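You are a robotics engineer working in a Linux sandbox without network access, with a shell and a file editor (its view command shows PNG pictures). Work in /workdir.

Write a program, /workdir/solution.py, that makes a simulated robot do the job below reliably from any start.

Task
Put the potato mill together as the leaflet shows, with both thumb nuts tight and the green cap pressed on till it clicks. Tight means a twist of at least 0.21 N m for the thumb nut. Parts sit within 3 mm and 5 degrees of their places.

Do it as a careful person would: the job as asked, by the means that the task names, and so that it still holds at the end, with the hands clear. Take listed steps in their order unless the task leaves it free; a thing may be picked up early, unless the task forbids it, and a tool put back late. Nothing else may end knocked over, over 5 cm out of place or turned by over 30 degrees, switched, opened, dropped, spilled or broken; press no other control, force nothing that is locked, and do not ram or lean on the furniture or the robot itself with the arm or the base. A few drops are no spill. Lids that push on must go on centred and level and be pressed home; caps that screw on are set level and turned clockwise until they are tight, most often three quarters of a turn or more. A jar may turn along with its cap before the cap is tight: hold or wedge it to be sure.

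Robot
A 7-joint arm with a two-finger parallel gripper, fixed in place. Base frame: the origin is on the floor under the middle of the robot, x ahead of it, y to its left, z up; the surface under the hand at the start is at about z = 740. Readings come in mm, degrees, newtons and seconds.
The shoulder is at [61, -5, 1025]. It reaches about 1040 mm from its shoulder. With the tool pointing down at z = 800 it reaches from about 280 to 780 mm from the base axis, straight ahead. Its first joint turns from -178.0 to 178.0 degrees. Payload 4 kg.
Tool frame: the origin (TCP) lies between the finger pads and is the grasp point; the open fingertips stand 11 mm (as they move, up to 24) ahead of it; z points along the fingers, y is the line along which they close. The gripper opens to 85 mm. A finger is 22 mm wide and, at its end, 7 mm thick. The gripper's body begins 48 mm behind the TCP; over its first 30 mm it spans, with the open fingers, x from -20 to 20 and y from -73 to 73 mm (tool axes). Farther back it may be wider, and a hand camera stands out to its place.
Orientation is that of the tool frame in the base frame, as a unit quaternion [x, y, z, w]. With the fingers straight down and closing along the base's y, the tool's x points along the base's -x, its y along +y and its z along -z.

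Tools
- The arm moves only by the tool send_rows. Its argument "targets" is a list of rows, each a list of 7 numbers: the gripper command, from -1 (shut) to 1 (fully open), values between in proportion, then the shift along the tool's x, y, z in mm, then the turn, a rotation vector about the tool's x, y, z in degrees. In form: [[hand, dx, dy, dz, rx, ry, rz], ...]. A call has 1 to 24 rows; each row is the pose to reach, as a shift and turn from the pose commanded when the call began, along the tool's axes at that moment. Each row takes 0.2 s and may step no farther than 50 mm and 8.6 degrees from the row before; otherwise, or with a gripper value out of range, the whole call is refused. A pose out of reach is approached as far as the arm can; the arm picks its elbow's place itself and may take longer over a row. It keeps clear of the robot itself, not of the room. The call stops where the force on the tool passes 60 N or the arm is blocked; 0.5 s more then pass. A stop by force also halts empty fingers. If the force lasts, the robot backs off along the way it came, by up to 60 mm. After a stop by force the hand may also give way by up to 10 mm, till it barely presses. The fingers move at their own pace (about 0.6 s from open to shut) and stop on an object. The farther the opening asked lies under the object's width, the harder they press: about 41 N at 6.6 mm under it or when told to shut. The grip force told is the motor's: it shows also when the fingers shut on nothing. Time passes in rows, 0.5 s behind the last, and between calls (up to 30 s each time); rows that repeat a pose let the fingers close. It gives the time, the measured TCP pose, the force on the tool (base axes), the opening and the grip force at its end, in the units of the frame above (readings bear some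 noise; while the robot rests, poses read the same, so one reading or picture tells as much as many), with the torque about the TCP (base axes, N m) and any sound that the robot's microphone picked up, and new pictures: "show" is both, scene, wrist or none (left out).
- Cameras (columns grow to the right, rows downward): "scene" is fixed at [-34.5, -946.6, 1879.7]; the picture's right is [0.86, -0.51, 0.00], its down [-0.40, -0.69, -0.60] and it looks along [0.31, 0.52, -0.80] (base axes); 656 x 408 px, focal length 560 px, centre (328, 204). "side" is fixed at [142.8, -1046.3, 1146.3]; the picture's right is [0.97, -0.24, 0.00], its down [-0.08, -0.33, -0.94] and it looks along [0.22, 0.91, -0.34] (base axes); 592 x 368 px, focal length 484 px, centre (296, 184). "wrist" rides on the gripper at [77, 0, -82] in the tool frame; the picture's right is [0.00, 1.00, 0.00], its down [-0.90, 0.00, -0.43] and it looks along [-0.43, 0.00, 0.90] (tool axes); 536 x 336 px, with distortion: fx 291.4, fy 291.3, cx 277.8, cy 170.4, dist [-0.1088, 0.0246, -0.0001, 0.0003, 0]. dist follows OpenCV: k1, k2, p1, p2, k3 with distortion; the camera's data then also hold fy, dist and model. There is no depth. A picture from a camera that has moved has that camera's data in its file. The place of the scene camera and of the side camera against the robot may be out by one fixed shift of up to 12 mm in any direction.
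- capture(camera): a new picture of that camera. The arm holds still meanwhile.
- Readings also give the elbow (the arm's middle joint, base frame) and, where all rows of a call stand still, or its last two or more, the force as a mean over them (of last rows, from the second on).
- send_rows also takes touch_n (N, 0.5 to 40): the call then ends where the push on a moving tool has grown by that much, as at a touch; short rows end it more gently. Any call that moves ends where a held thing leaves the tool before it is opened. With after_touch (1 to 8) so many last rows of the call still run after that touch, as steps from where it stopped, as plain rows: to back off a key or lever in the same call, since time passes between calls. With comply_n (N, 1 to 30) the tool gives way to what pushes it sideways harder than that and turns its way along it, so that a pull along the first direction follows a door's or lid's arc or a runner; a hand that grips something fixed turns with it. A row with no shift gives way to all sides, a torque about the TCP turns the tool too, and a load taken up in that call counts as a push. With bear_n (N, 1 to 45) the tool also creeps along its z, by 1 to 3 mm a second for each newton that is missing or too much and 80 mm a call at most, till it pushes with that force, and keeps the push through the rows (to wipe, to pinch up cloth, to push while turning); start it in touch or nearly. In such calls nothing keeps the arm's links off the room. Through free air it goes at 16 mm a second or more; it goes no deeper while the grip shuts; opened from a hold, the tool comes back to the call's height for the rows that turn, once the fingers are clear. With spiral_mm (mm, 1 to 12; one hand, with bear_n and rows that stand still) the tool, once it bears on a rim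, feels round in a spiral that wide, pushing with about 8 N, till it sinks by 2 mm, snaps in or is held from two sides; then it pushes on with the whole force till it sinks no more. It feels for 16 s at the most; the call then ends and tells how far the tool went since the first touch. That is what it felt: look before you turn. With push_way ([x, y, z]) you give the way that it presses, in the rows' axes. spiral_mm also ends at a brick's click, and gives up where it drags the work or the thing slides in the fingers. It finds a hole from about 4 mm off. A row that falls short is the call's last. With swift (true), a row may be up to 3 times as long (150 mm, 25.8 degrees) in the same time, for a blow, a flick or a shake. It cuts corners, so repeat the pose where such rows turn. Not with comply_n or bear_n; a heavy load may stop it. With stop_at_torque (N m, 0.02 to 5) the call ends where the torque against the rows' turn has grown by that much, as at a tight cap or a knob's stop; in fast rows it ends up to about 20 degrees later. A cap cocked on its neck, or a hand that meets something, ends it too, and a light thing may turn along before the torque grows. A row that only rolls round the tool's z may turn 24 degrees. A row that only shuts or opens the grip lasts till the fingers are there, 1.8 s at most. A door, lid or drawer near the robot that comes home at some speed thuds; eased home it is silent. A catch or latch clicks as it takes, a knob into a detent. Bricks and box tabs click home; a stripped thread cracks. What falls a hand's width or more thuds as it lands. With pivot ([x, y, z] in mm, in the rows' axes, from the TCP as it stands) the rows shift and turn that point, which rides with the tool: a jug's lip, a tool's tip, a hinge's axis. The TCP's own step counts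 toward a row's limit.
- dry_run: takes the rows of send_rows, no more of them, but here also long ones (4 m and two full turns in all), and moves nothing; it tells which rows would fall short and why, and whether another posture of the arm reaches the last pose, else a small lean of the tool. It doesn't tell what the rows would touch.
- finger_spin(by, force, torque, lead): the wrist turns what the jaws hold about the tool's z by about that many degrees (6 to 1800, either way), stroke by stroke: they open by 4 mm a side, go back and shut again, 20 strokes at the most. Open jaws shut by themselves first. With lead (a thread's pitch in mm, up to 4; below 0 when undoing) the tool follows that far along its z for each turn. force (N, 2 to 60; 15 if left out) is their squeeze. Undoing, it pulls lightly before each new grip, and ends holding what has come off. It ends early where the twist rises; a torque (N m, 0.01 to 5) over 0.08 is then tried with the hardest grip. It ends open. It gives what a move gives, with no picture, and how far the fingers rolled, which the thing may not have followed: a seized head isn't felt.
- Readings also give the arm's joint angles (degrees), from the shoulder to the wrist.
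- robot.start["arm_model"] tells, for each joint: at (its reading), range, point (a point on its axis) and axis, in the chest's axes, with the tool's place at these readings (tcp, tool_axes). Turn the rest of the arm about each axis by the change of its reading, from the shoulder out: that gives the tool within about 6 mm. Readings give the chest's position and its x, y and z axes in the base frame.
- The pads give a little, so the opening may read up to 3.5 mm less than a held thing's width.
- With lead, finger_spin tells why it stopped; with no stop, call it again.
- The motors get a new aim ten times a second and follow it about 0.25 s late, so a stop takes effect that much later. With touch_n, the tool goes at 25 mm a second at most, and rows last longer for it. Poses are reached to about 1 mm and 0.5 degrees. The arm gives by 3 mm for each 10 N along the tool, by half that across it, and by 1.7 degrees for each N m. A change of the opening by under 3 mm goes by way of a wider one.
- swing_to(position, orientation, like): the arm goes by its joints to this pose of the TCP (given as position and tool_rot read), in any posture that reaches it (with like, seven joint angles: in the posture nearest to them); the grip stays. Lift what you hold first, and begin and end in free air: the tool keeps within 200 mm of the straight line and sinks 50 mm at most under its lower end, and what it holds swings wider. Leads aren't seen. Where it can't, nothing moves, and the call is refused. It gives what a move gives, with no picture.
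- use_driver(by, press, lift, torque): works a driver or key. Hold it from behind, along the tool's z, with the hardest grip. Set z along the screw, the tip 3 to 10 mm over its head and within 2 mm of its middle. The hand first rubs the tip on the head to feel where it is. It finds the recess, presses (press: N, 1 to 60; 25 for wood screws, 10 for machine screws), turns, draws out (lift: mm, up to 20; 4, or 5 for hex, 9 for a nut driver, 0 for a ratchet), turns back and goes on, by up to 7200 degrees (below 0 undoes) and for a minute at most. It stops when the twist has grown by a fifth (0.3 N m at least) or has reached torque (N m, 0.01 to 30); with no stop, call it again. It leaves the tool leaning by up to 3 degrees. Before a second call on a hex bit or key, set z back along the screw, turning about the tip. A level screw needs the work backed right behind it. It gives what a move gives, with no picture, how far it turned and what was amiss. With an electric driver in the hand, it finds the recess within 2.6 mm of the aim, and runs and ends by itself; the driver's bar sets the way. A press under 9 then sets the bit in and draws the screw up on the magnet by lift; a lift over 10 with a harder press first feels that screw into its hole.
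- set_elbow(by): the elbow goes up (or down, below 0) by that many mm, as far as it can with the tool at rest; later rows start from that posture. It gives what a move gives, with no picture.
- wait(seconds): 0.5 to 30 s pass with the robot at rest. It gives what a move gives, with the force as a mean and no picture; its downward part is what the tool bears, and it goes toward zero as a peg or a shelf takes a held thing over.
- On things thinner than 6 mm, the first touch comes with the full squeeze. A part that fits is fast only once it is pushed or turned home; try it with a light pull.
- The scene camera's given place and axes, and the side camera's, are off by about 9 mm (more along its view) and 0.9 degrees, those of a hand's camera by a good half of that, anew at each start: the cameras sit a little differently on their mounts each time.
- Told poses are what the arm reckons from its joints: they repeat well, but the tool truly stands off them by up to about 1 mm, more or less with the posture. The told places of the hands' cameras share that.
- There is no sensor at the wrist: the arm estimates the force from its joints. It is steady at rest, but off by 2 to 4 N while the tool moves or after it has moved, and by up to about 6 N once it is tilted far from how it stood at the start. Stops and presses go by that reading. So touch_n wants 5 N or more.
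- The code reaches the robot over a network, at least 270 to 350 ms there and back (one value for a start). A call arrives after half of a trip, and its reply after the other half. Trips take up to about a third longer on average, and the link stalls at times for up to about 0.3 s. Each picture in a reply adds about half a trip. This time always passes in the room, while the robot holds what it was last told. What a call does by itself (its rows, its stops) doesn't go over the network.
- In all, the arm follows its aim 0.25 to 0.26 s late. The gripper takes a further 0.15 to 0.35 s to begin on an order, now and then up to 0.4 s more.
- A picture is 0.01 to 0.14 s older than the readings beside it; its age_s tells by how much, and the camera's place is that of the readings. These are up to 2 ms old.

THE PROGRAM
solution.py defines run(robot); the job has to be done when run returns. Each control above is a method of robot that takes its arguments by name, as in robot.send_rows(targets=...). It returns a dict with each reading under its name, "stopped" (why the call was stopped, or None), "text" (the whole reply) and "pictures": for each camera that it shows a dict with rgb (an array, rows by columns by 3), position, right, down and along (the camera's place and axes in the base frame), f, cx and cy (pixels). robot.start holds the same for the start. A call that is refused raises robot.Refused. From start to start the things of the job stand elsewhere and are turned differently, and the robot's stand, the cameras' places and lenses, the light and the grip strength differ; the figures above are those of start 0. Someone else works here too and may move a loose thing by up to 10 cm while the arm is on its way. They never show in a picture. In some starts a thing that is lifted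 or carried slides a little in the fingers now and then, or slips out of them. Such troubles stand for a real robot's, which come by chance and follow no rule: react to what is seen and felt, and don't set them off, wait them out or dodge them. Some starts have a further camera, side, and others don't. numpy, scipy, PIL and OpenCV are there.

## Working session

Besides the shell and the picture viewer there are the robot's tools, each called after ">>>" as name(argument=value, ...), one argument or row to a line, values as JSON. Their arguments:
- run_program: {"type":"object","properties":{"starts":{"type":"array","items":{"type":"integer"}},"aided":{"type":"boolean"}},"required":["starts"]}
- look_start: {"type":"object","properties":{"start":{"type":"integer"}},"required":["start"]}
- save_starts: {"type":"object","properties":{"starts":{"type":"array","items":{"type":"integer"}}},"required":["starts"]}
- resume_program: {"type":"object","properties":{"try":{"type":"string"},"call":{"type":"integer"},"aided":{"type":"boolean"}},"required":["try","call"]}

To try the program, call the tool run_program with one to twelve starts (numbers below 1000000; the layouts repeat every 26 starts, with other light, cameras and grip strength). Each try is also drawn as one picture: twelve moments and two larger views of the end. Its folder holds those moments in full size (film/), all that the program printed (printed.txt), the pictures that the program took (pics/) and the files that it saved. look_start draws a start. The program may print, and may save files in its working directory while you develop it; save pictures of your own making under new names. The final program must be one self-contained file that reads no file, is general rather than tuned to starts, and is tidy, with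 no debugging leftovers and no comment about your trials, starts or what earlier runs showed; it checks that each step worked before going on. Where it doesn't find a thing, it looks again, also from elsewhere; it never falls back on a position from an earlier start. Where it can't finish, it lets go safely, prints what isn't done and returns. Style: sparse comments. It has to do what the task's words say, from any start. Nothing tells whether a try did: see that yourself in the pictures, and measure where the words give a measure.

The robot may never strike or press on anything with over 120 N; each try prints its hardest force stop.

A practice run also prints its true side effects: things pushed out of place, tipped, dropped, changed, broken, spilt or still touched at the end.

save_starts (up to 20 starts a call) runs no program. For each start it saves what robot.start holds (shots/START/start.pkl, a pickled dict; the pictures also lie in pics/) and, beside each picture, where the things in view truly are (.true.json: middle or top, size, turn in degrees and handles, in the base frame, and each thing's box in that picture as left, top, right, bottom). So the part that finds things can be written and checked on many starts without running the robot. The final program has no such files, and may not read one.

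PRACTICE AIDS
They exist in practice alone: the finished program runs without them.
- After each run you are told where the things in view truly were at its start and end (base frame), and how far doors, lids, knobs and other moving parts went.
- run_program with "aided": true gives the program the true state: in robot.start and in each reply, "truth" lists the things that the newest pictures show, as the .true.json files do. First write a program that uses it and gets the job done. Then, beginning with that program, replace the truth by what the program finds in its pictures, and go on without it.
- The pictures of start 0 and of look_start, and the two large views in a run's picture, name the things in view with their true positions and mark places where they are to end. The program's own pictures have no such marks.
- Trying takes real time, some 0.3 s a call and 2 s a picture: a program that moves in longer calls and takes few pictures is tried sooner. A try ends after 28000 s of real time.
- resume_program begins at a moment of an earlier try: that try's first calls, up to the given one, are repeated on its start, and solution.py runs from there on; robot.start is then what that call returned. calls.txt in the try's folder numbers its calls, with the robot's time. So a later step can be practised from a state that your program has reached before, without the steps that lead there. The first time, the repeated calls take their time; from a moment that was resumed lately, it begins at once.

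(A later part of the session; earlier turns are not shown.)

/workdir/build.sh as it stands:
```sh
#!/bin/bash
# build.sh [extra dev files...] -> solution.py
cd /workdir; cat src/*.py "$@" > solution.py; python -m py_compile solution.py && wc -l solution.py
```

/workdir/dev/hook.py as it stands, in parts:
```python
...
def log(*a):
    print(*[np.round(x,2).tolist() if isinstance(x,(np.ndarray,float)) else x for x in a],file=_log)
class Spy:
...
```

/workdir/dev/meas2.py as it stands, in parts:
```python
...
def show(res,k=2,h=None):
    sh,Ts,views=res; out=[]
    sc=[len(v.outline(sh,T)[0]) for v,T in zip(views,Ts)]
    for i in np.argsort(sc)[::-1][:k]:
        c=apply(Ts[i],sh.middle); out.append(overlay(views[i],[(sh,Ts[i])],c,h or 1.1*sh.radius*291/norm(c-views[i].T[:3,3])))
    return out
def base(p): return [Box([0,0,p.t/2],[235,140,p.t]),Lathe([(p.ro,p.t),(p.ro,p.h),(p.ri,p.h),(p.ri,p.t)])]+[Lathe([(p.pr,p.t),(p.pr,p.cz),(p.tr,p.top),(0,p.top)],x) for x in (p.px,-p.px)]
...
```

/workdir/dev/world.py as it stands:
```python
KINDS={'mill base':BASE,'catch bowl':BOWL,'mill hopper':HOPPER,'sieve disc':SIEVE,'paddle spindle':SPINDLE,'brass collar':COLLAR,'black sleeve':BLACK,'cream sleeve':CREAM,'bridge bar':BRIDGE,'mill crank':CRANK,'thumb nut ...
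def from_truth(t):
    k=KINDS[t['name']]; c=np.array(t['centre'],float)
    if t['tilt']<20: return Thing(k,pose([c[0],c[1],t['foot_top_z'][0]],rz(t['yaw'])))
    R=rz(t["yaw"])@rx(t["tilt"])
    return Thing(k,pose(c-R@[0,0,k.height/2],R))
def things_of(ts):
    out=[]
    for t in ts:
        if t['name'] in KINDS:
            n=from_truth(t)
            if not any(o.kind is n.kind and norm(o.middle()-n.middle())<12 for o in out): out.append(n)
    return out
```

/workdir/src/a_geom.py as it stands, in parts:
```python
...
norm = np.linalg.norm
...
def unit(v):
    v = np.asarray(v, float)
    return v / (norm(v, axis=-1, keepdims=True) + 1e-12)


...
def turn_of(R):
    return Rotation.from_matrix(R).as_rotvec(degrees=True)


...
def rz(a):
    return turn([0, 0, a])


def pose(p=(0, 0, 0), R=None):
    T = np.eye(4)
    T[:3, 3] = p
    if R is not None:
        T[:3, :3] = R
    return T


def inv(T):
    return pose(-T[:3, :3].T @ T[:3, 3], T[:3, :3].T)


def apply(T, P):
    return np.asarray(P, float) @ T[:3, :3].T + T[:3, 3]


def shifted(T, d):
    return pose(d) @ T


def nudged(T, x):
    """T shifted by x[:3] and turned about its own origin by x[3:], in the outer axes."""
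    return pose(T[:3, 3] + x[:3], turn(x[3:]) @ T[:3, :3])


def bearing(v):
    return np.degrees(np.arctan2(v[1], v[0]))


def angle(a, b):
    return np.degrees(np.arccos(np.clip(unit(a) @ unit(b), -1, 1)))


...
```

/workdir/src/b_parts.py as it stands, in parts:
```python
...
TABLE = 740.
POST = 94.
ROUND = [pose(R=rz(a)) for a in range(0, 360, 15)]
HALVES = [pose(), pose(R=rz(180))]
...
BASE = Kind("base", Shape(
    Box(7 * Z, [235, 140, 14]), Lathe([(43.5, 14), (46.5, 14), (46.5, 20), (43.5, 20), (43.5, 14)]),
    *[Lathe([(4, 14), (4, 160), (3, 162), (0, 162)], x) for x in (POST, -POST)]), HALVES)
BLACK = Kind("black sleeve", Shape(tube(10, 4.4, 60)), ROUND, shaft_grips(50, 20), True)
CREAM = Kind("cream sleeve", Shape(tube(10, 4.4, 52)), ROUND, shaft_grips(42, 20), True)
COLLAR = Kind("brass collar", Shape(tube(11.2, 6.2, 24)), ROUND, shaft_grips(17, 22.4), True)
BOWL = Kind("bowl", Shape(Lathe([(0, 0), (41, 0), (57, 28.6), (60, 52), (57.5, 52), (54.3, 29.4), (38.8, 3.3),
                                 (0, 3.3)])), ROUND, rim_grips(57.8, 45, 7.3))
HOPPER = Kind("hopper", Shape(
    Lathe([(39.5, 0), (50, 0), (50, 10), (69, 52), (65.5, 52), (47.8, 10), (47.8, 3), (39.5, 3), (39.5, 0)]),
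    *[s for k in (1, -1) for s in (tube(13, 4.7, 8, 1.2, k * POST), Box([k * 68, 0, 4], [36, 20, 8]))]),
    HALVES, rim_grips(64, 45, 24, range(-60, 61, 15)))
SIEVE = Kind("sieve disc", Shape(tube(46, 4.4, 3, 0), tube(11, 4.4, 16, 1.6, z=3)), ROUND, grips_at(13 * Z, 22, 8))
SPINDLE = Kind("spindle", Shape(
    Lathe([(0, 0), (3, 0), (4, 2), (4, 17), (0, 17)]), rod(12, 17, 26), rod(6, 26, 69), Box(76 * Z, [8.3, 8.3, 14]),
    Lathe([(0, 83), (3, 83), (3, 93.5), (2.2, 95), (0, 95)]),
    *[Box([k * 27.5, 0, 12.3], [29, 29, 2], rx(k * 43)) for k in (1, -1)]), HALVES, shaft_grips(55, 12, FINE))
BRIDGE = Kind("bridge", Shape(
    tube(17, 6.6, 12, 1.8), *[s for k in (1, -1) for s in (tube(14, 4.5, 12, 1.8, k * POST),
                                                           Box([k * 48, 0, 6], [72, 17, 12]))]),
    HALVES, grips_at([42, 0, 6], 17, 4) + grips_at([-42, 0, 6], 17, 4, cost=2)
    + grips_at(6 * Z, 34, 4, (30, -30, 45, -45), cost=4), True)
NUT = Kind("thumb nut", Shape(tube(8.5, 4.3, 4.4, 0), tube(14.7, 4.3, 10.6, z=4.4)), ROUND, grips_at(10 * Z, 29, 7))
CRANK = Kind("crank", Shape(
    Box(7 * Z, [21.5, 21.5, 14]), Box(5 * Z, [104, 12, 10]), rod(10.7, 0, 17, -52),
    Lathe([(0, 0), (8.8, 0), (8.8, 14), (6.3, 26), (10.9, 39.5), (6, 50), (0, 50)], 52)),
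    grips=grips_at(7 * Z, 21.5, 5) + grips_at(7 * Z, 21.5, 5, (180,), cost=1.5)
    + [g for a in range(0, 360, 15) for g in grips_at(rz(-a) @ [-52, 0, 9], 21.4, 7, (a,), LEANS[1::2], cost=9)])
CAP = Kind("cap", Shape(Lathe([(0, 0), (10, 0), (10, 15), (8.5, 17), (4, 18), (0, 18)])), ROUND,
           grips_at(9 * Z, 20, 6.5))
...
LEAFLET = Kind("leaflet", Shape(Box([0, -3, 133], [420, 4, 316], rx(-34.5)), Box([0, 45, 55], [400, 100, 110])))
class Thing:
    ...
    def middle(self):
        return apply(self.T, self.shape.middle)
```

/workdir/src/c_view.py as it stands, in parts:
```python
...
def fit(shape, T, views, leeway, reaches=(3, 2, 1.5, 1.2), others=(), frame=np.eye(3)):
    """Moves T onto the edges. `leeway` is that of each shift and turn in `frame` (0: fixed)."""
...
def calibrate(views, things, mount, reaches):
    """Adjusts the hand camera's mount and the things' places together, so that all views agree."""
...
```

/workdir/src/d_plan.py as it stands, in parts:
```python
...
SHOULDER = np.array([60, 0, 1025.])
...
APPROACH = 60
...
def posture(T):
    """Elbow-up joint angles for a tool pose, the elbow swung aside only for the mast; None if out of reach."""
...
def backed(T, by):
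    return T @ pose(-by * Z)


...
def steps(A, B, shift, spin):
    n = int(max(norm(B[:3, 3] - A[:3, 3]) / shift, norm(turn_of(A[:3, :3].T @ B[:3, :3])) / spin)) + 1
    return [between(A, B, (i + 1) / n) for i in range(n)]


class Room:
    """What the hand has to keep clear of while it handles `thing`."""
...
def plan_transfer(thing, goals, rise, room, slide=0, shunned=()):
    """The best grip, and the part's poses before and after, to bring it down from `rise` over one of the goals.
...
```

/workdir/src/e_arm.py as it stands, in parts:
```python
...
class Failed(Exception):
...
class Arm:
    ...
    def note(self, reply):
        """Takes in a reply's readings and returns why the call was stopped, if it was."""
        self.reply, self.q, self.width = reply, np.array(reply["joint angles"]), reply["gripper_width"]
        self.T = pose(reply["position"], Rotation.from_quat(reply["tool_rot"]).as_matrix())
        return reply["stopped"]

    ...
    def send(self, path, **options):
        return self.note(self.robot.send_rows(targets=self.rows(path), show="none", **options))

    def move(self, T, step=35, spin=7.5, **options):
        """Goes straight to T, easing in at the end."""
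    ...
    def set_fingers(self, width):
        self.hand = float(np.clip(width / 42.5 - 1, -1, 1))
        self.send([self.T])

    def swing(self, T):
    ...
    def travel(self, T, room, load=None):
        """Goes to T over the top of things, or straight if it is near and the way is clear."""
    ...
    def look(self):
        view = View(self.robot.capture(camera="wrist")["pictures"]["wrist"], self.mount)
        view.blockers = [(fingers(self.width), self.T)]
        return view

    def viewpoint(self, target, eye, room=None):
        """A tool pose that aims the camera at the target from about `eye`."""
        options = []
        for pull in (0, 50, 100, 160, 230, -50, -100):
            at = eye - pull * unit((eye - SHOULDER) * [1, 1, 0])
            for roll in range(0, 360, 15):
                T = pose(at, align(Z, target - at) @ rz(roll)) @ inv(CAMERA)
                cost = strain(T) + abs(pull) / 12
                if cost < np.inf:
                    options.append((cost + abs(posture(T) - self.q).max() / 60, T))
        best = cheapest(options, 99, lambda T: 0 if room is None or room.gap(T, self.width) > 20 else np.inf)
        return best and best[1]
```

View /workdir/view/a.png

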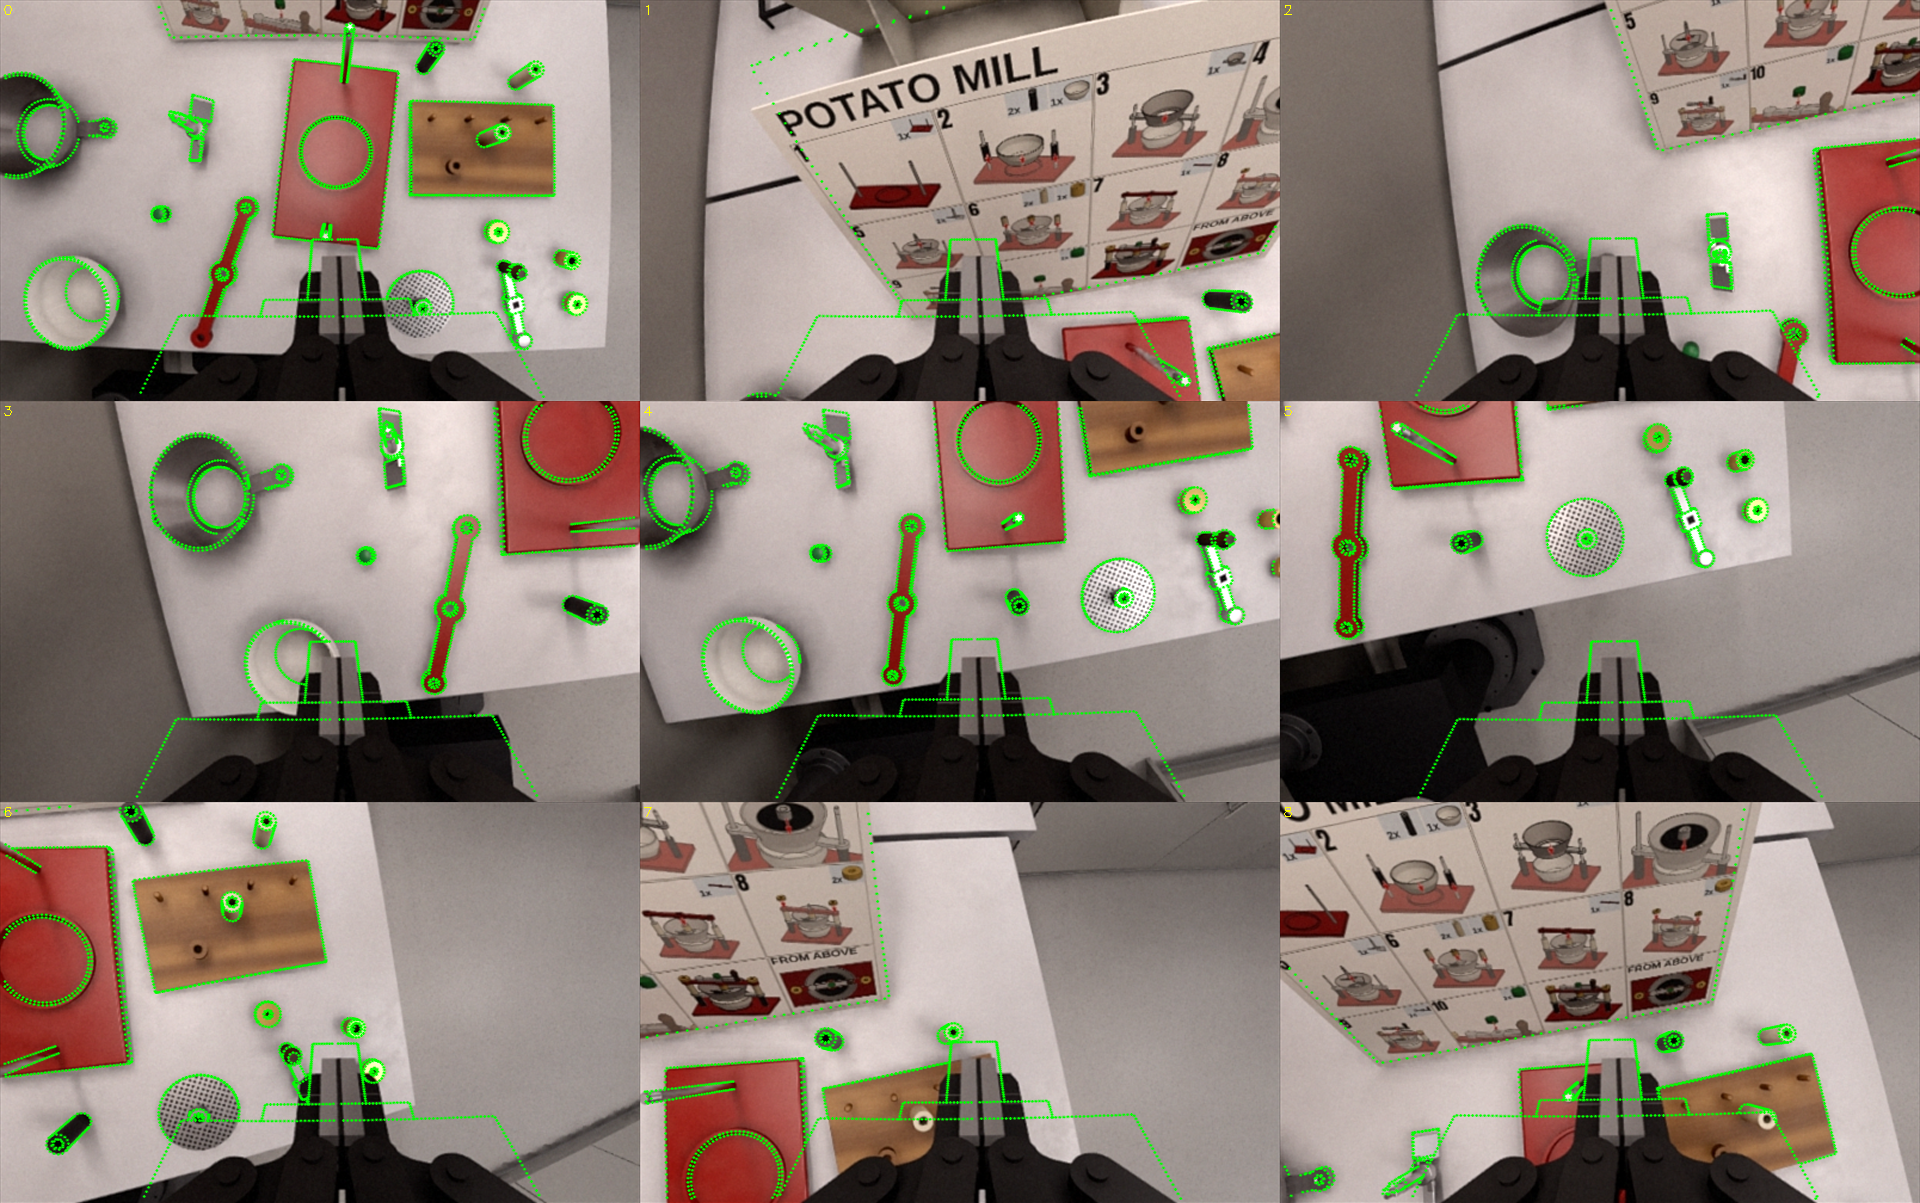

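```bash
cd /workdir && python - <<'EOF'
s=open('src/e_arm.py').read()
s=s.replace('''def viewpoint(self, target, eye, room=None):
        """A tool pose that aims the camera at the target from about `eye`."""''','''def viewpoint(self, target, eye, twist=0, room=None):
        """A tool pose that aims the camera at the target from about `eye`, the last joint near `twist`."""''')
s=s.replace("options.append((cost + abs(posture(T) - self.q).max() / 60, T))","options.append((cost + abs(posture(T)[6] - twist) / 15, T))")
open('src/e_arm.py','w').write(s)
EOF
cat > src/g_job.py <<'EOF'


# ---------------------------------------------------------------- the job

class Step:
    """A part's seat on the base. It goes on over `mate` and may be let go `slide` above the seat."""

    def __init__(self, kind, x, z, mate=BASE, slide=0):
        self.kind, self.seat, self.mate, self.slide = kind, pose([x, 0, z]), mate, slide


STEPS = [Step(BLACK, POST, 14, slide=48), Step(BLACK, -POST, 14, slide=48), Step(BOWL, 0, 14), Step(HOPPER, 0, 74),
         Step(SIEVE, 0, 77), Step(SPINDLE, 0, 79, SIEVE), Step(CREAM, POST, 82), Step(CREAM, -POST, 82),
         Step(COLLAR, 0, 105, SPINDLE), Step(BRIDGE, 0, 134), Step(NUT, POST, 146), Step(NUT, -POST, 146),
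         Step(CRANK, 0, 148, SPINDLE), Step(CAP, 0, 162, SPINDLE)]


def share(counts):
    return counts[1] / (counts[0] + 5)


class Job:
    def __init__(self, robot):
        self.arm, self.things = Arm(robot), []

    def one(self, kind):
        return next(t for t in self.things if t.kind is kind)

    def around(self, thing):
        return [(t.shape, t.T) for t in self.things
                if t is not thing and norm(t.middle() - thing.middle()) < t.shape.radius + thing.shape.radius + 90]

    def refit(self, thing, views, leeway, reaches=(6, 4, 2.5, 1.5, 1.2), frame=np.eye(3), offsets=()):
        """Fits a thing to the views, also from poses `offsets` away; returns the share of its edges that show."""
        others, found = self.around(thing), []
        for x in [np.zeros(6), *offsets]:
            T = nudged(thing.T, np.kron(np.eye(2), frame) @ x)
            T = fit(thing.shape, T, views, leeway, reaches, others, frame)
            found.append((share(sum(v.support(thing.shape, T, others) for v in views)), T))
            if found[0][0] > .75:
                break
        support, thing.T = max(found, key=lambda f: f[0])
        return support

    def goals(self, step):
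        seat = self.one(BASE).T @ step.seat
        if step.mate is not BASE:
            mate = self.one(step.mate).T
            seat[:2, 3] = apply(mate, (seat[2, 3] - mate[2, 3]) * Z)[:2]
            if step.kind is CRANK:
                seat[:3, :3] = rz(bearing(mate[:3, 0]))
        return [seat @ S for S in (HALVES if step.kind is CRANK else step.kind.turns)]

    def entry(self, step):
        """The height at which a part first meets what it goes on."""
        if step.kind in (BOWL, SIEVE):
            return TABLE + step.seat[2, 3] + 8
        mate = self.one(SPINDLE if step.kind is BRIDGE else step.mate)
        return mate.T[2, 3] + mate.kind.height

    def hover(self, step):
        """How far over its seat a part is held for a look."""
        return max(self.entry(step), TABLE + BASE.height - 30 * (step.mate is SIEVE)) + 22 - TABLE - step.seat[2, 3]

    def plan(self, step):
        plans = [(plan_transfer(t, self.goals(step), self.hover(step), Room(self.things, t), step.slide), t)
                 for t in self.things if t.kind is step.kind and not t.placed]
        plans = [(p, t) for p, t in plans if p]
        if not plans:
            raise Failed("no grip was found for it")
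        return min(plans, key=lambda p: p[0][-1])

    def pick(self, thing, grip):
        arm, room = self.arm, Room(self.things)
        arm.set_fingers(grip.open)
        arm.travel(backed(thing.T @ grip.T, APPROACH), room)
        before = thing.T
        upright = abs(thing.T[2, 2]) > .99
        turning = 0 if thing.kind.turns is ROUND and upright else 4
        support = self.refit(thing, [arm.look()], [4, 4, 0, 0, 0, turning])
        log('pick', thing.kind.name, 'lean', grip.lean, 'support', support, 'moved', (thing.T - before)[:3, 3], error(self, thing))
        if support < .4:
            raise Failed("it is not where it was")
        T = thing.T @ grip.T
        arm.move(backed(T, 28), 16)
        if arm.move(T, 4, touch_n=9):
            arm.move(backed(T, APPROACH), 16)
            raise Failed("the fingers met something")
        log('at grasp', (inv(T) @ arm.T)[:3, 3], turn_of((inv(T) @ arm.T)[:3, :3]))
        arm.set_fingers(0)
        held = inv(arm.T) @ thing.T
        held[1, 3] -= apply(held, grip.at)[1]
        log('width', arm.width, grip.width)
        if not -5 < arm.width - grip.width < 4:
            arm.set_fingers(grip.open)
            arm.move(backed(T, APPROACH), 16)
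            raise Failed("the grip missed it")
        arm.move(shifted(arm.T, 35 * Z), 9)
        return held

    def in_hand(self, thing, held, view):
        """Where the part sits in the fingers now."""
        thing.T = self.arm.T @ held
        turning = 0 if thing.kind.turns is ROUND else 1.5
        offsets = [np.array([x, 0, z, 0, a, 0]) for x, z, a in
                   ((0, 3, 0), (0, 7, 0), (3, 0, 0), (-3, 0, 0), (0, 0, 5), (0, 0, -5))]
        support = self.refit(thing, [view], [2, .7, 2, 1, 3, 1], frame=self.arm.T[:3, :3], offsets=offsets)
        d = inv(self.arm.T) @ thing.T
        log('in hand', support, 'shift', (d - held)[:3, 3], 'turn', turn_of(d[:3, :3] @ held[:3, :3].T), error(self, thing))
        if support < .35:
            raise Failed("it is not in the fingers")
        return d

    def aim(self, step, thing, held, goal, views):
        """Takes a picture and returns the part's pose in the hand and its goal, both made exact."""
        views.append(self.arm.look())
        held = self.in_hand(thing, held, views[-1])
        mate = self.one(step.mate)
        before = mate.T
        views[-1].blockers.append((thing.shape, thing.T))
        leeway = {BASE: [2, 2, .7, .15, .15, 1], SIEVE: [2, 2, .7, 0, 0, 0], SPINDLE: [2, 2, .7, 1, 1, 4]}[step.mate]
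        support = self.refit(mate, views, leeway)
        log('mate', support, (mate.T - before)[:3, 3], turn_of(mate.T[:3, :3] @ before[:3, :3].T), error(self, mate))
        return held, min(self.goals(step), key=lambda G: norm(G - goal))

    def put(self, step, thing, grip, held, goal, release):
        arm, room = self.arm, Room(self.things, thing)
        aside = -22 * unit((goal @ inv(held))[:3, 0] * [1, 1, 0]) * (thing.shape.radius < 40)
        over = shifted(goal @ inv(held), self.hover(step) * Z)
        arm.travel(shifted(over, aside) if posture(shifted(over, aside)) is not None else over, room,
                   Thing(thing.kind, held))
        views = []
        held, goal = self.aim(step, thing, held, goal, views)
        for attempt in range(3):
            rise = self.entry(step) - goal[2, 3]
            if rise + 30 < self.hover(step):
                arm.move(shifted(goal @ inv(held), self.hover(step) * Z), 12)
            arm.move(shifted(goal @ inv(held), (rise + 12) * Z), 12)
            held, goal = self.aim(step, thing, held, goal, views)
            T = goal @ inv(held)
            arm.move(shifted(T, (rise + 4) * Z), 4)
            log('before entry', (arm.T - shifted(T, (rise + 4) * Z))[:3, 3])
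            path = [shifted(T, h * Z) for h in np.arange(rise + 2, max(rise - 7, release), -1.5)]
            path += steps(path[-1], shifted(T, release * Z), 5, 8)
            stopped = arm.send(path[:24], touch_n=8) or path[24:] and arm.send(path[24:], touch_n=8)
            left = arm.T[2, 3] - T[2, 3] - release
            log('down', stopped, 'left', left, 'rise', rise, (arm.T - T)[:2, 3])
            if left < 2.5 or step.kind in (NUT, CAP):
                break
            arm.move(shifted(arm.T, (rise + 12 - left - release) * Z), 6)
        else:
            raise Failed("it does not go on")
        if step.kind is CAP:
            arm.send([arm.T] * 8, bear_n=30)
        if step.kind is NUT:
            self.screw(thing, grip)
        thing.T, thing.placed = goal, True
        arm.set_fingers(grip.open)
        arm.move(backed(arm.T, APPROACH), 12)
        support = self.refit(thing, [arm.look()], [1, 1, 3, 1, 1, 2 * (thing.kind.turns is not ROUND)])
        log('placed', support, (thing.T - goal)[:3, 3], error(self, thing))

    def screw(self, thing, grip):
        arm = self.arm
        arm.look()
        for _ in range(3):
            arm.note(arm.robot.finger_spin(by=1800, force=15, torque=.35, lead=1.25))
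            arm.look()

    def assemble(self):
        for step in STEPS:
            log('=====', step.kind.name)
            (grip, start, goal, release, cost), thing = self.plan(step)
            thing.T = start
            held = self.pick(thing, grip)
            self.put(step, thing, grip, held, goal, release)
EOF
cat > dev/run_aided.py <<'EOF'
def error(job,thing):
    c=[t for t in job.arm.robot.truth if KINDS.get(t['name']) is thing.kind]
    if not c: return 'unseen'
    m=apply(thing.T,thing.kind.height/2*Z); t=min(c,key=lambda t:norm(m-t['centre']))
    return f"TRUE-est {np.round(t['centre']-m,1).tolist()} c {t['centre']} yaw {t['yaw']}/{bearing(thing.T[:3,0]):.1f} tilt {t['tilt']}/{angle(thing.T[:3,2],Z):.1f} foot {t['foot_top_z']}"
def survey(job):
    arm=job.arm; robot=arm.robot
    sc=robot.start['pictures']['scene']; aim=sc['position']+sc['along']*(TABLE-sc['position'][2])/sc['along'][2]
    arm.set_fingers(0)
    arm.swing(arm.viewpoint(aim,aim+470*Z)); views=[arm.look()]; seen=list(robot.truth)+robot.start['truth']
    C=np.array([t['centre'] for t in seen if t['name']=='mill base'][0]); C[2]=TABLE
    out=bearing(C-SHOULDER)
    for a,r,tw in ((45,320,0),(90,320,-90),(135,320,-90),(180,150,-100),(225,320,0),(270,320,90),(315,320,90),(0,100,100)):
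        d=rz(out+a)@X*r
        T=arm.viewpoint(C+d,C+.6*d+430*Z,tw)
        if T is None: log('no view',a); continue
        arm.swing(T); views.append(arm.look()); seen+=robot.truth
    job.things=W=things_of(seen)
    flat=[t for t in W if t.kind is not LEAFLET and t.T[2,2]>.9]; P0=[t.T.copy() for t in flat]
    arm.mount=calibrate(views,[job.one(BASE)],np.eye(4),(12,8,5,3,2))
    arm.mount=m=calibrate(views,flat,arm.mount,(3,2,1.5,1.2))
    e=np.array([t.T[:2,3]-p[:2,3] for t,p in zip(flat,P0)])
    log('mount',m[:3,3],turn_of(m[:3,:3]),e.mean(0),e.std(0)); np.save('mount.npy',m)
    for t in W:
        if t.T[2,2]<.9: log('lying',job.refit(t,views,[4,4,2,5,5,5]))
def run(robot):
    robot=Spy(robot); job=Job(robot)
    try:
        survey(job); job.assemble()
    except Failed as e: log('FAILED',e); print('failed',e)
    log('real',time.time()-robot.t0,'cpu',time.process_time())
EOF
./build.sh dev/hook.py dev/world.py dev/run_aided.py
```

```text
968 solution.py
```

>>> run_program(
  starts=[0,1,6],
  aided=true,
)

```text
start 0: the program ran to its end; ended at 146 s after 67 calls; force stops 0; side effects: none; picture: runs/009_start0/film.png
truly, at the start (base frame, mm): mill base middle [440.0, -166.0, 821.0], turned -85.0 degrees; catch bowl middle [285.0, 186.0, 766.0], turned -26.0 degrees; mill hopper middle [505.0, 189.0, 766.0], turned -161.0 degrees; sieve disc middle [246.0, -359.0, 749.0], turned 101.0 degrees; paddle spindle middle [222.0, -105.0, 788.0], turned 73.0 degrees; brass collar middle [418.0, -561.0, 752.0], turned -116.0 degrees; black sleeve middle [570.0, -433.0, 770.0], turned -127.0 degrees; cream sleeve middle [572.0, -205.0, 766.0], turned -85.0 degrees; black sleeve middle [331.0, -244.0, 770.0], turned -90.0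 degrees; cream sleeve middle [555.0, -277.0, 766.0], turned 80.0 degrees; bridge bar middle [279.0, -95.0, 746.0], turned -89.0 degrees; mill crank middle [313.0, -484.0, 765.0], turned -156.0 degrees; thumb nut middle [339.0, -552.0, 747.0], turned -86.0 degrees; thumb nut middle [588.0, -518.0, 747.0], turned 164.0 degrees; end cap middle [375.0, -381.0, 749.0], turned 49.0 degrees; leaflet middle [709.0, -142.0, 873.0], turned -88.0 degrees
truly, at the end (base frame, mm): mill base middle [440.0, -166.0, 821.0], turned -85.0 degrees; catch bowl middle [285.0, 186.0, 766.0], turned -26.0 degrees; mill hopper middle [505.0, 189.0, 766.0], turned -161.0 degrees; sieve disc middle [246.0, -359.0, 749.0], turned 101.0 degrees; paddle spindle middle [222.0, -105.0, 788.0], turned 73.0 degrees; brass collar middle [418.0, -561.0, 752.0], turned -116.0 degrees; black sleeve middle [619.0, -390.0, 749.0], turned -47.0 degrees; cream sleeve middle [572.0, -205.0, 766.0], turned -85.0 degrees; black sleeve middle [448.0, -259.0, 788.0], turned -16.0 degrees; cream sleeve middle [555.0, -277.0, 766.0], turned 80.0 degrees; bridge bar middle [279.0, -95.0, 746.0], turned -89.0 degrees; mill crank middle [313.0, -484.0, 765.0], turned -156.0 degrees; thumb nut middle [339.0, -552.0, 747.0], turned -86.0 degrees; thumb nut middle [588.0, -518.0, 747.0], turned 164.0 degrees; end cap middle [375.0, -381.0, 749.0], turned 49.0 degrees; leaflet middle [709.0, -142.0, 873.0], turned -88.0 degrees
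failed it does not go on

start 1: the program ran to its end; ended at 197 s after 91 calls; force stops 0; side effects: pm bowl is still touched; picture: runs/009_start1/film.png
truly, at the start (base frame, mm): mill base middle [55.0, 479.0, 821.0], turned -21.0 degrees; catch bowl middle [-178.0, 339.0, 766.0], turned -93.0 degrees; mill hopper middle [-252.0, 534.0, 766.0], turned -24.0 degrees; sieve disc middle [307.0, 342.0, 749.0], turned -4.0 degrees; paddle spindle middle [147.0, 306.0, 799.0], turned -82.0 degrees; brass collar middle [236.0, 534.0, 752.0], turned 71.0 degrees; black sleeve middle [228.0, 319.0, 770.0], turned -84.0 degrees; cream sleeve middle [439.0, 372.0, 766.0], turned -124.0 degrees; black sleeve middle [395.0, 310.0, 770.0], turned -165.0 degrees; cream sleeve middle [481.0, 531.0, 776.0], turned 54.0 degrees; bridge bar middle [89.0, 308.0, 746.0], turned 1.0 degrees; mill crank middle [393.0, 439.0, 765.0], turned 4.0 degrees; thumb nut middle [520.0, 338.0, 747.0], turned 104.0 degrees; thumb nut middle [496.0, 421.0, 747.0], turned -5.0 degrees; end cap middle [-88.0, 293.0, 749.0], turned 179.0 degrees; parts stand middle [391.0, 563.0, 756.0], turned -1.0 degrees
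truly, at the end (base frame, mm): mill base middle [55.0, 479.0, 821.0], turned -21.0 degrees; catch bowl middle [54.0, 477.0, 796.0], turned -64.0 degrees; mill hopper middle [-252.0, 534.0, 766.0], turned -24.0 degrees; sieve disc middle [307.0, 342.0, 749.0], turned -4.0 degrees; paddle spindle middle [147.0, 306.0, 799.0], turned -82.0 degrees; brass collar middle [236.0, 534.0, 752.0], turned 71.0 degrees; black sleeve middle [143.0, 446.0, 788.0], turned -42.0 degrees; cream sleeve middle [439.0, 372.0, 766.0], turned -124.0 degrees; black sleeve middle [-33.0, 511.0, 788.0], turned -126.0 degrees; cream sleeve middle [481.0, 531.0, 776.0], turned 54.0 degrees; bridge bar middle [89.0, 308.0, 746.0], turned 1.0 degrees; mill crank middle [393.0, 439.0, 765.0], turned 4.0 degrees; thumb nut middle [520.0, 338.0, 747.0], turned 104.0 degrees; thumb nut middle [496.0, 421.0, 747.0], turned -5.0 degrees; end cap middle [-88.0, 293.0, 749.0], turned 179.0 degrees; leaflet middle [120.0, 753.0, 873.0], turned 3.0 degrees
failed it does not go on

start 6: the program ran to its end; ended at 144 s after 53 calls; force stops 0; side effects: pm low1 is still touched; picture: runs/009_start6/film.png
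truly, at the start (base frame, mm): mill base middle [47.0, 468.0, 821.0], turned -9.0 degrees; catch bowl middle [-192.0, 389.0, 766.0], turned -45.0 degrees; mill hopper middle [-302.0, 601.0, 766.0], turned 9.0 degrees; sieve disc middle [270.0, 305.0, 749.0], turned 40.0 degrees; paddle spindle middle [-23.0, 617.0, 788.0], turned -169.0 degrees; brass collar middle [482.0, 428.0, 752.0], turned 15.0 degrees; black sleeve middle [126.0, 599.0, 770.0], turned -132.0 degrees; cream sleeve middle [-17.0, 349.0, 766.0], turned 157.0 degrees; black sleeve middle [252.0, 499.0, 780.0], turned -114.0 degrees; cream sleeve middle [177.0, 598.0, 766.0], turned -67.0 degrees; bridge bar middle [68.0, 292.0, 746.0], turned 176.0 degrees; mill crank middle [416.0, 339.0, 765.0], turned -179.0 degrees; thumb nut middle [417.0, 273.0, 747.0], turned 40.0 degrees; thumb nut middle [223.0, 414.0, 747.0], turned 117.0 degrees; end cap middle [67.0, 620.0, 749.0], turned -77.0 degrees; parts stand middle [335.0, 553.0, 756.0], turned 15.0 degrees
truly, at the end (base frame, mm): mill base middle [47.0, 468.0, 821.0], turned -9.0 degrees; catch bowl middle [-192.0, 389.0, 766.0], turned -45.0 degrees; mill hopper middle [-302.0, 601.0, 766.0], turned 9.0 degrees; sieve disc middle [270.0, 305.0, 749.0], turned 40.0 degrees; paddle spindle middle [-23.0, 617.0, 788.0], turned -169.0 degrees; brass collar middle [482.0, 428.0, 752.0], turned 15.0 degrees; black sleeve middle [126.0, 599.0, 770.0], turned -132.0 degrees; cream sleeve middle [-17.0, 349.0, 766.0], turned 157.0 degrees; black sleeve middle [137.0, 453.0, 945.0], turned -76.0 degrees; cream sleeve middle [177.0, 598.0, 766.0], turned -67.0 degrees; bridge bar middle [68.0, 292.0, 746.0], turned 176.0 degrees; mill crank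 middle [416.0, 339.0, 765.0], turned -179.0 degrees; thumb nut middle [417.0, 273.0, 747.0], turned 40.0 degrees; thumb nut middle [223.0, 414.0, 747.0], turned 117.0 degrees; end cap middle [67.0, 620.0, 749.0], turned -77.0 degrees; parts stand middle [335.0, 553.0, 756.0], turned 15.0 degrees
failed it does not go on
```

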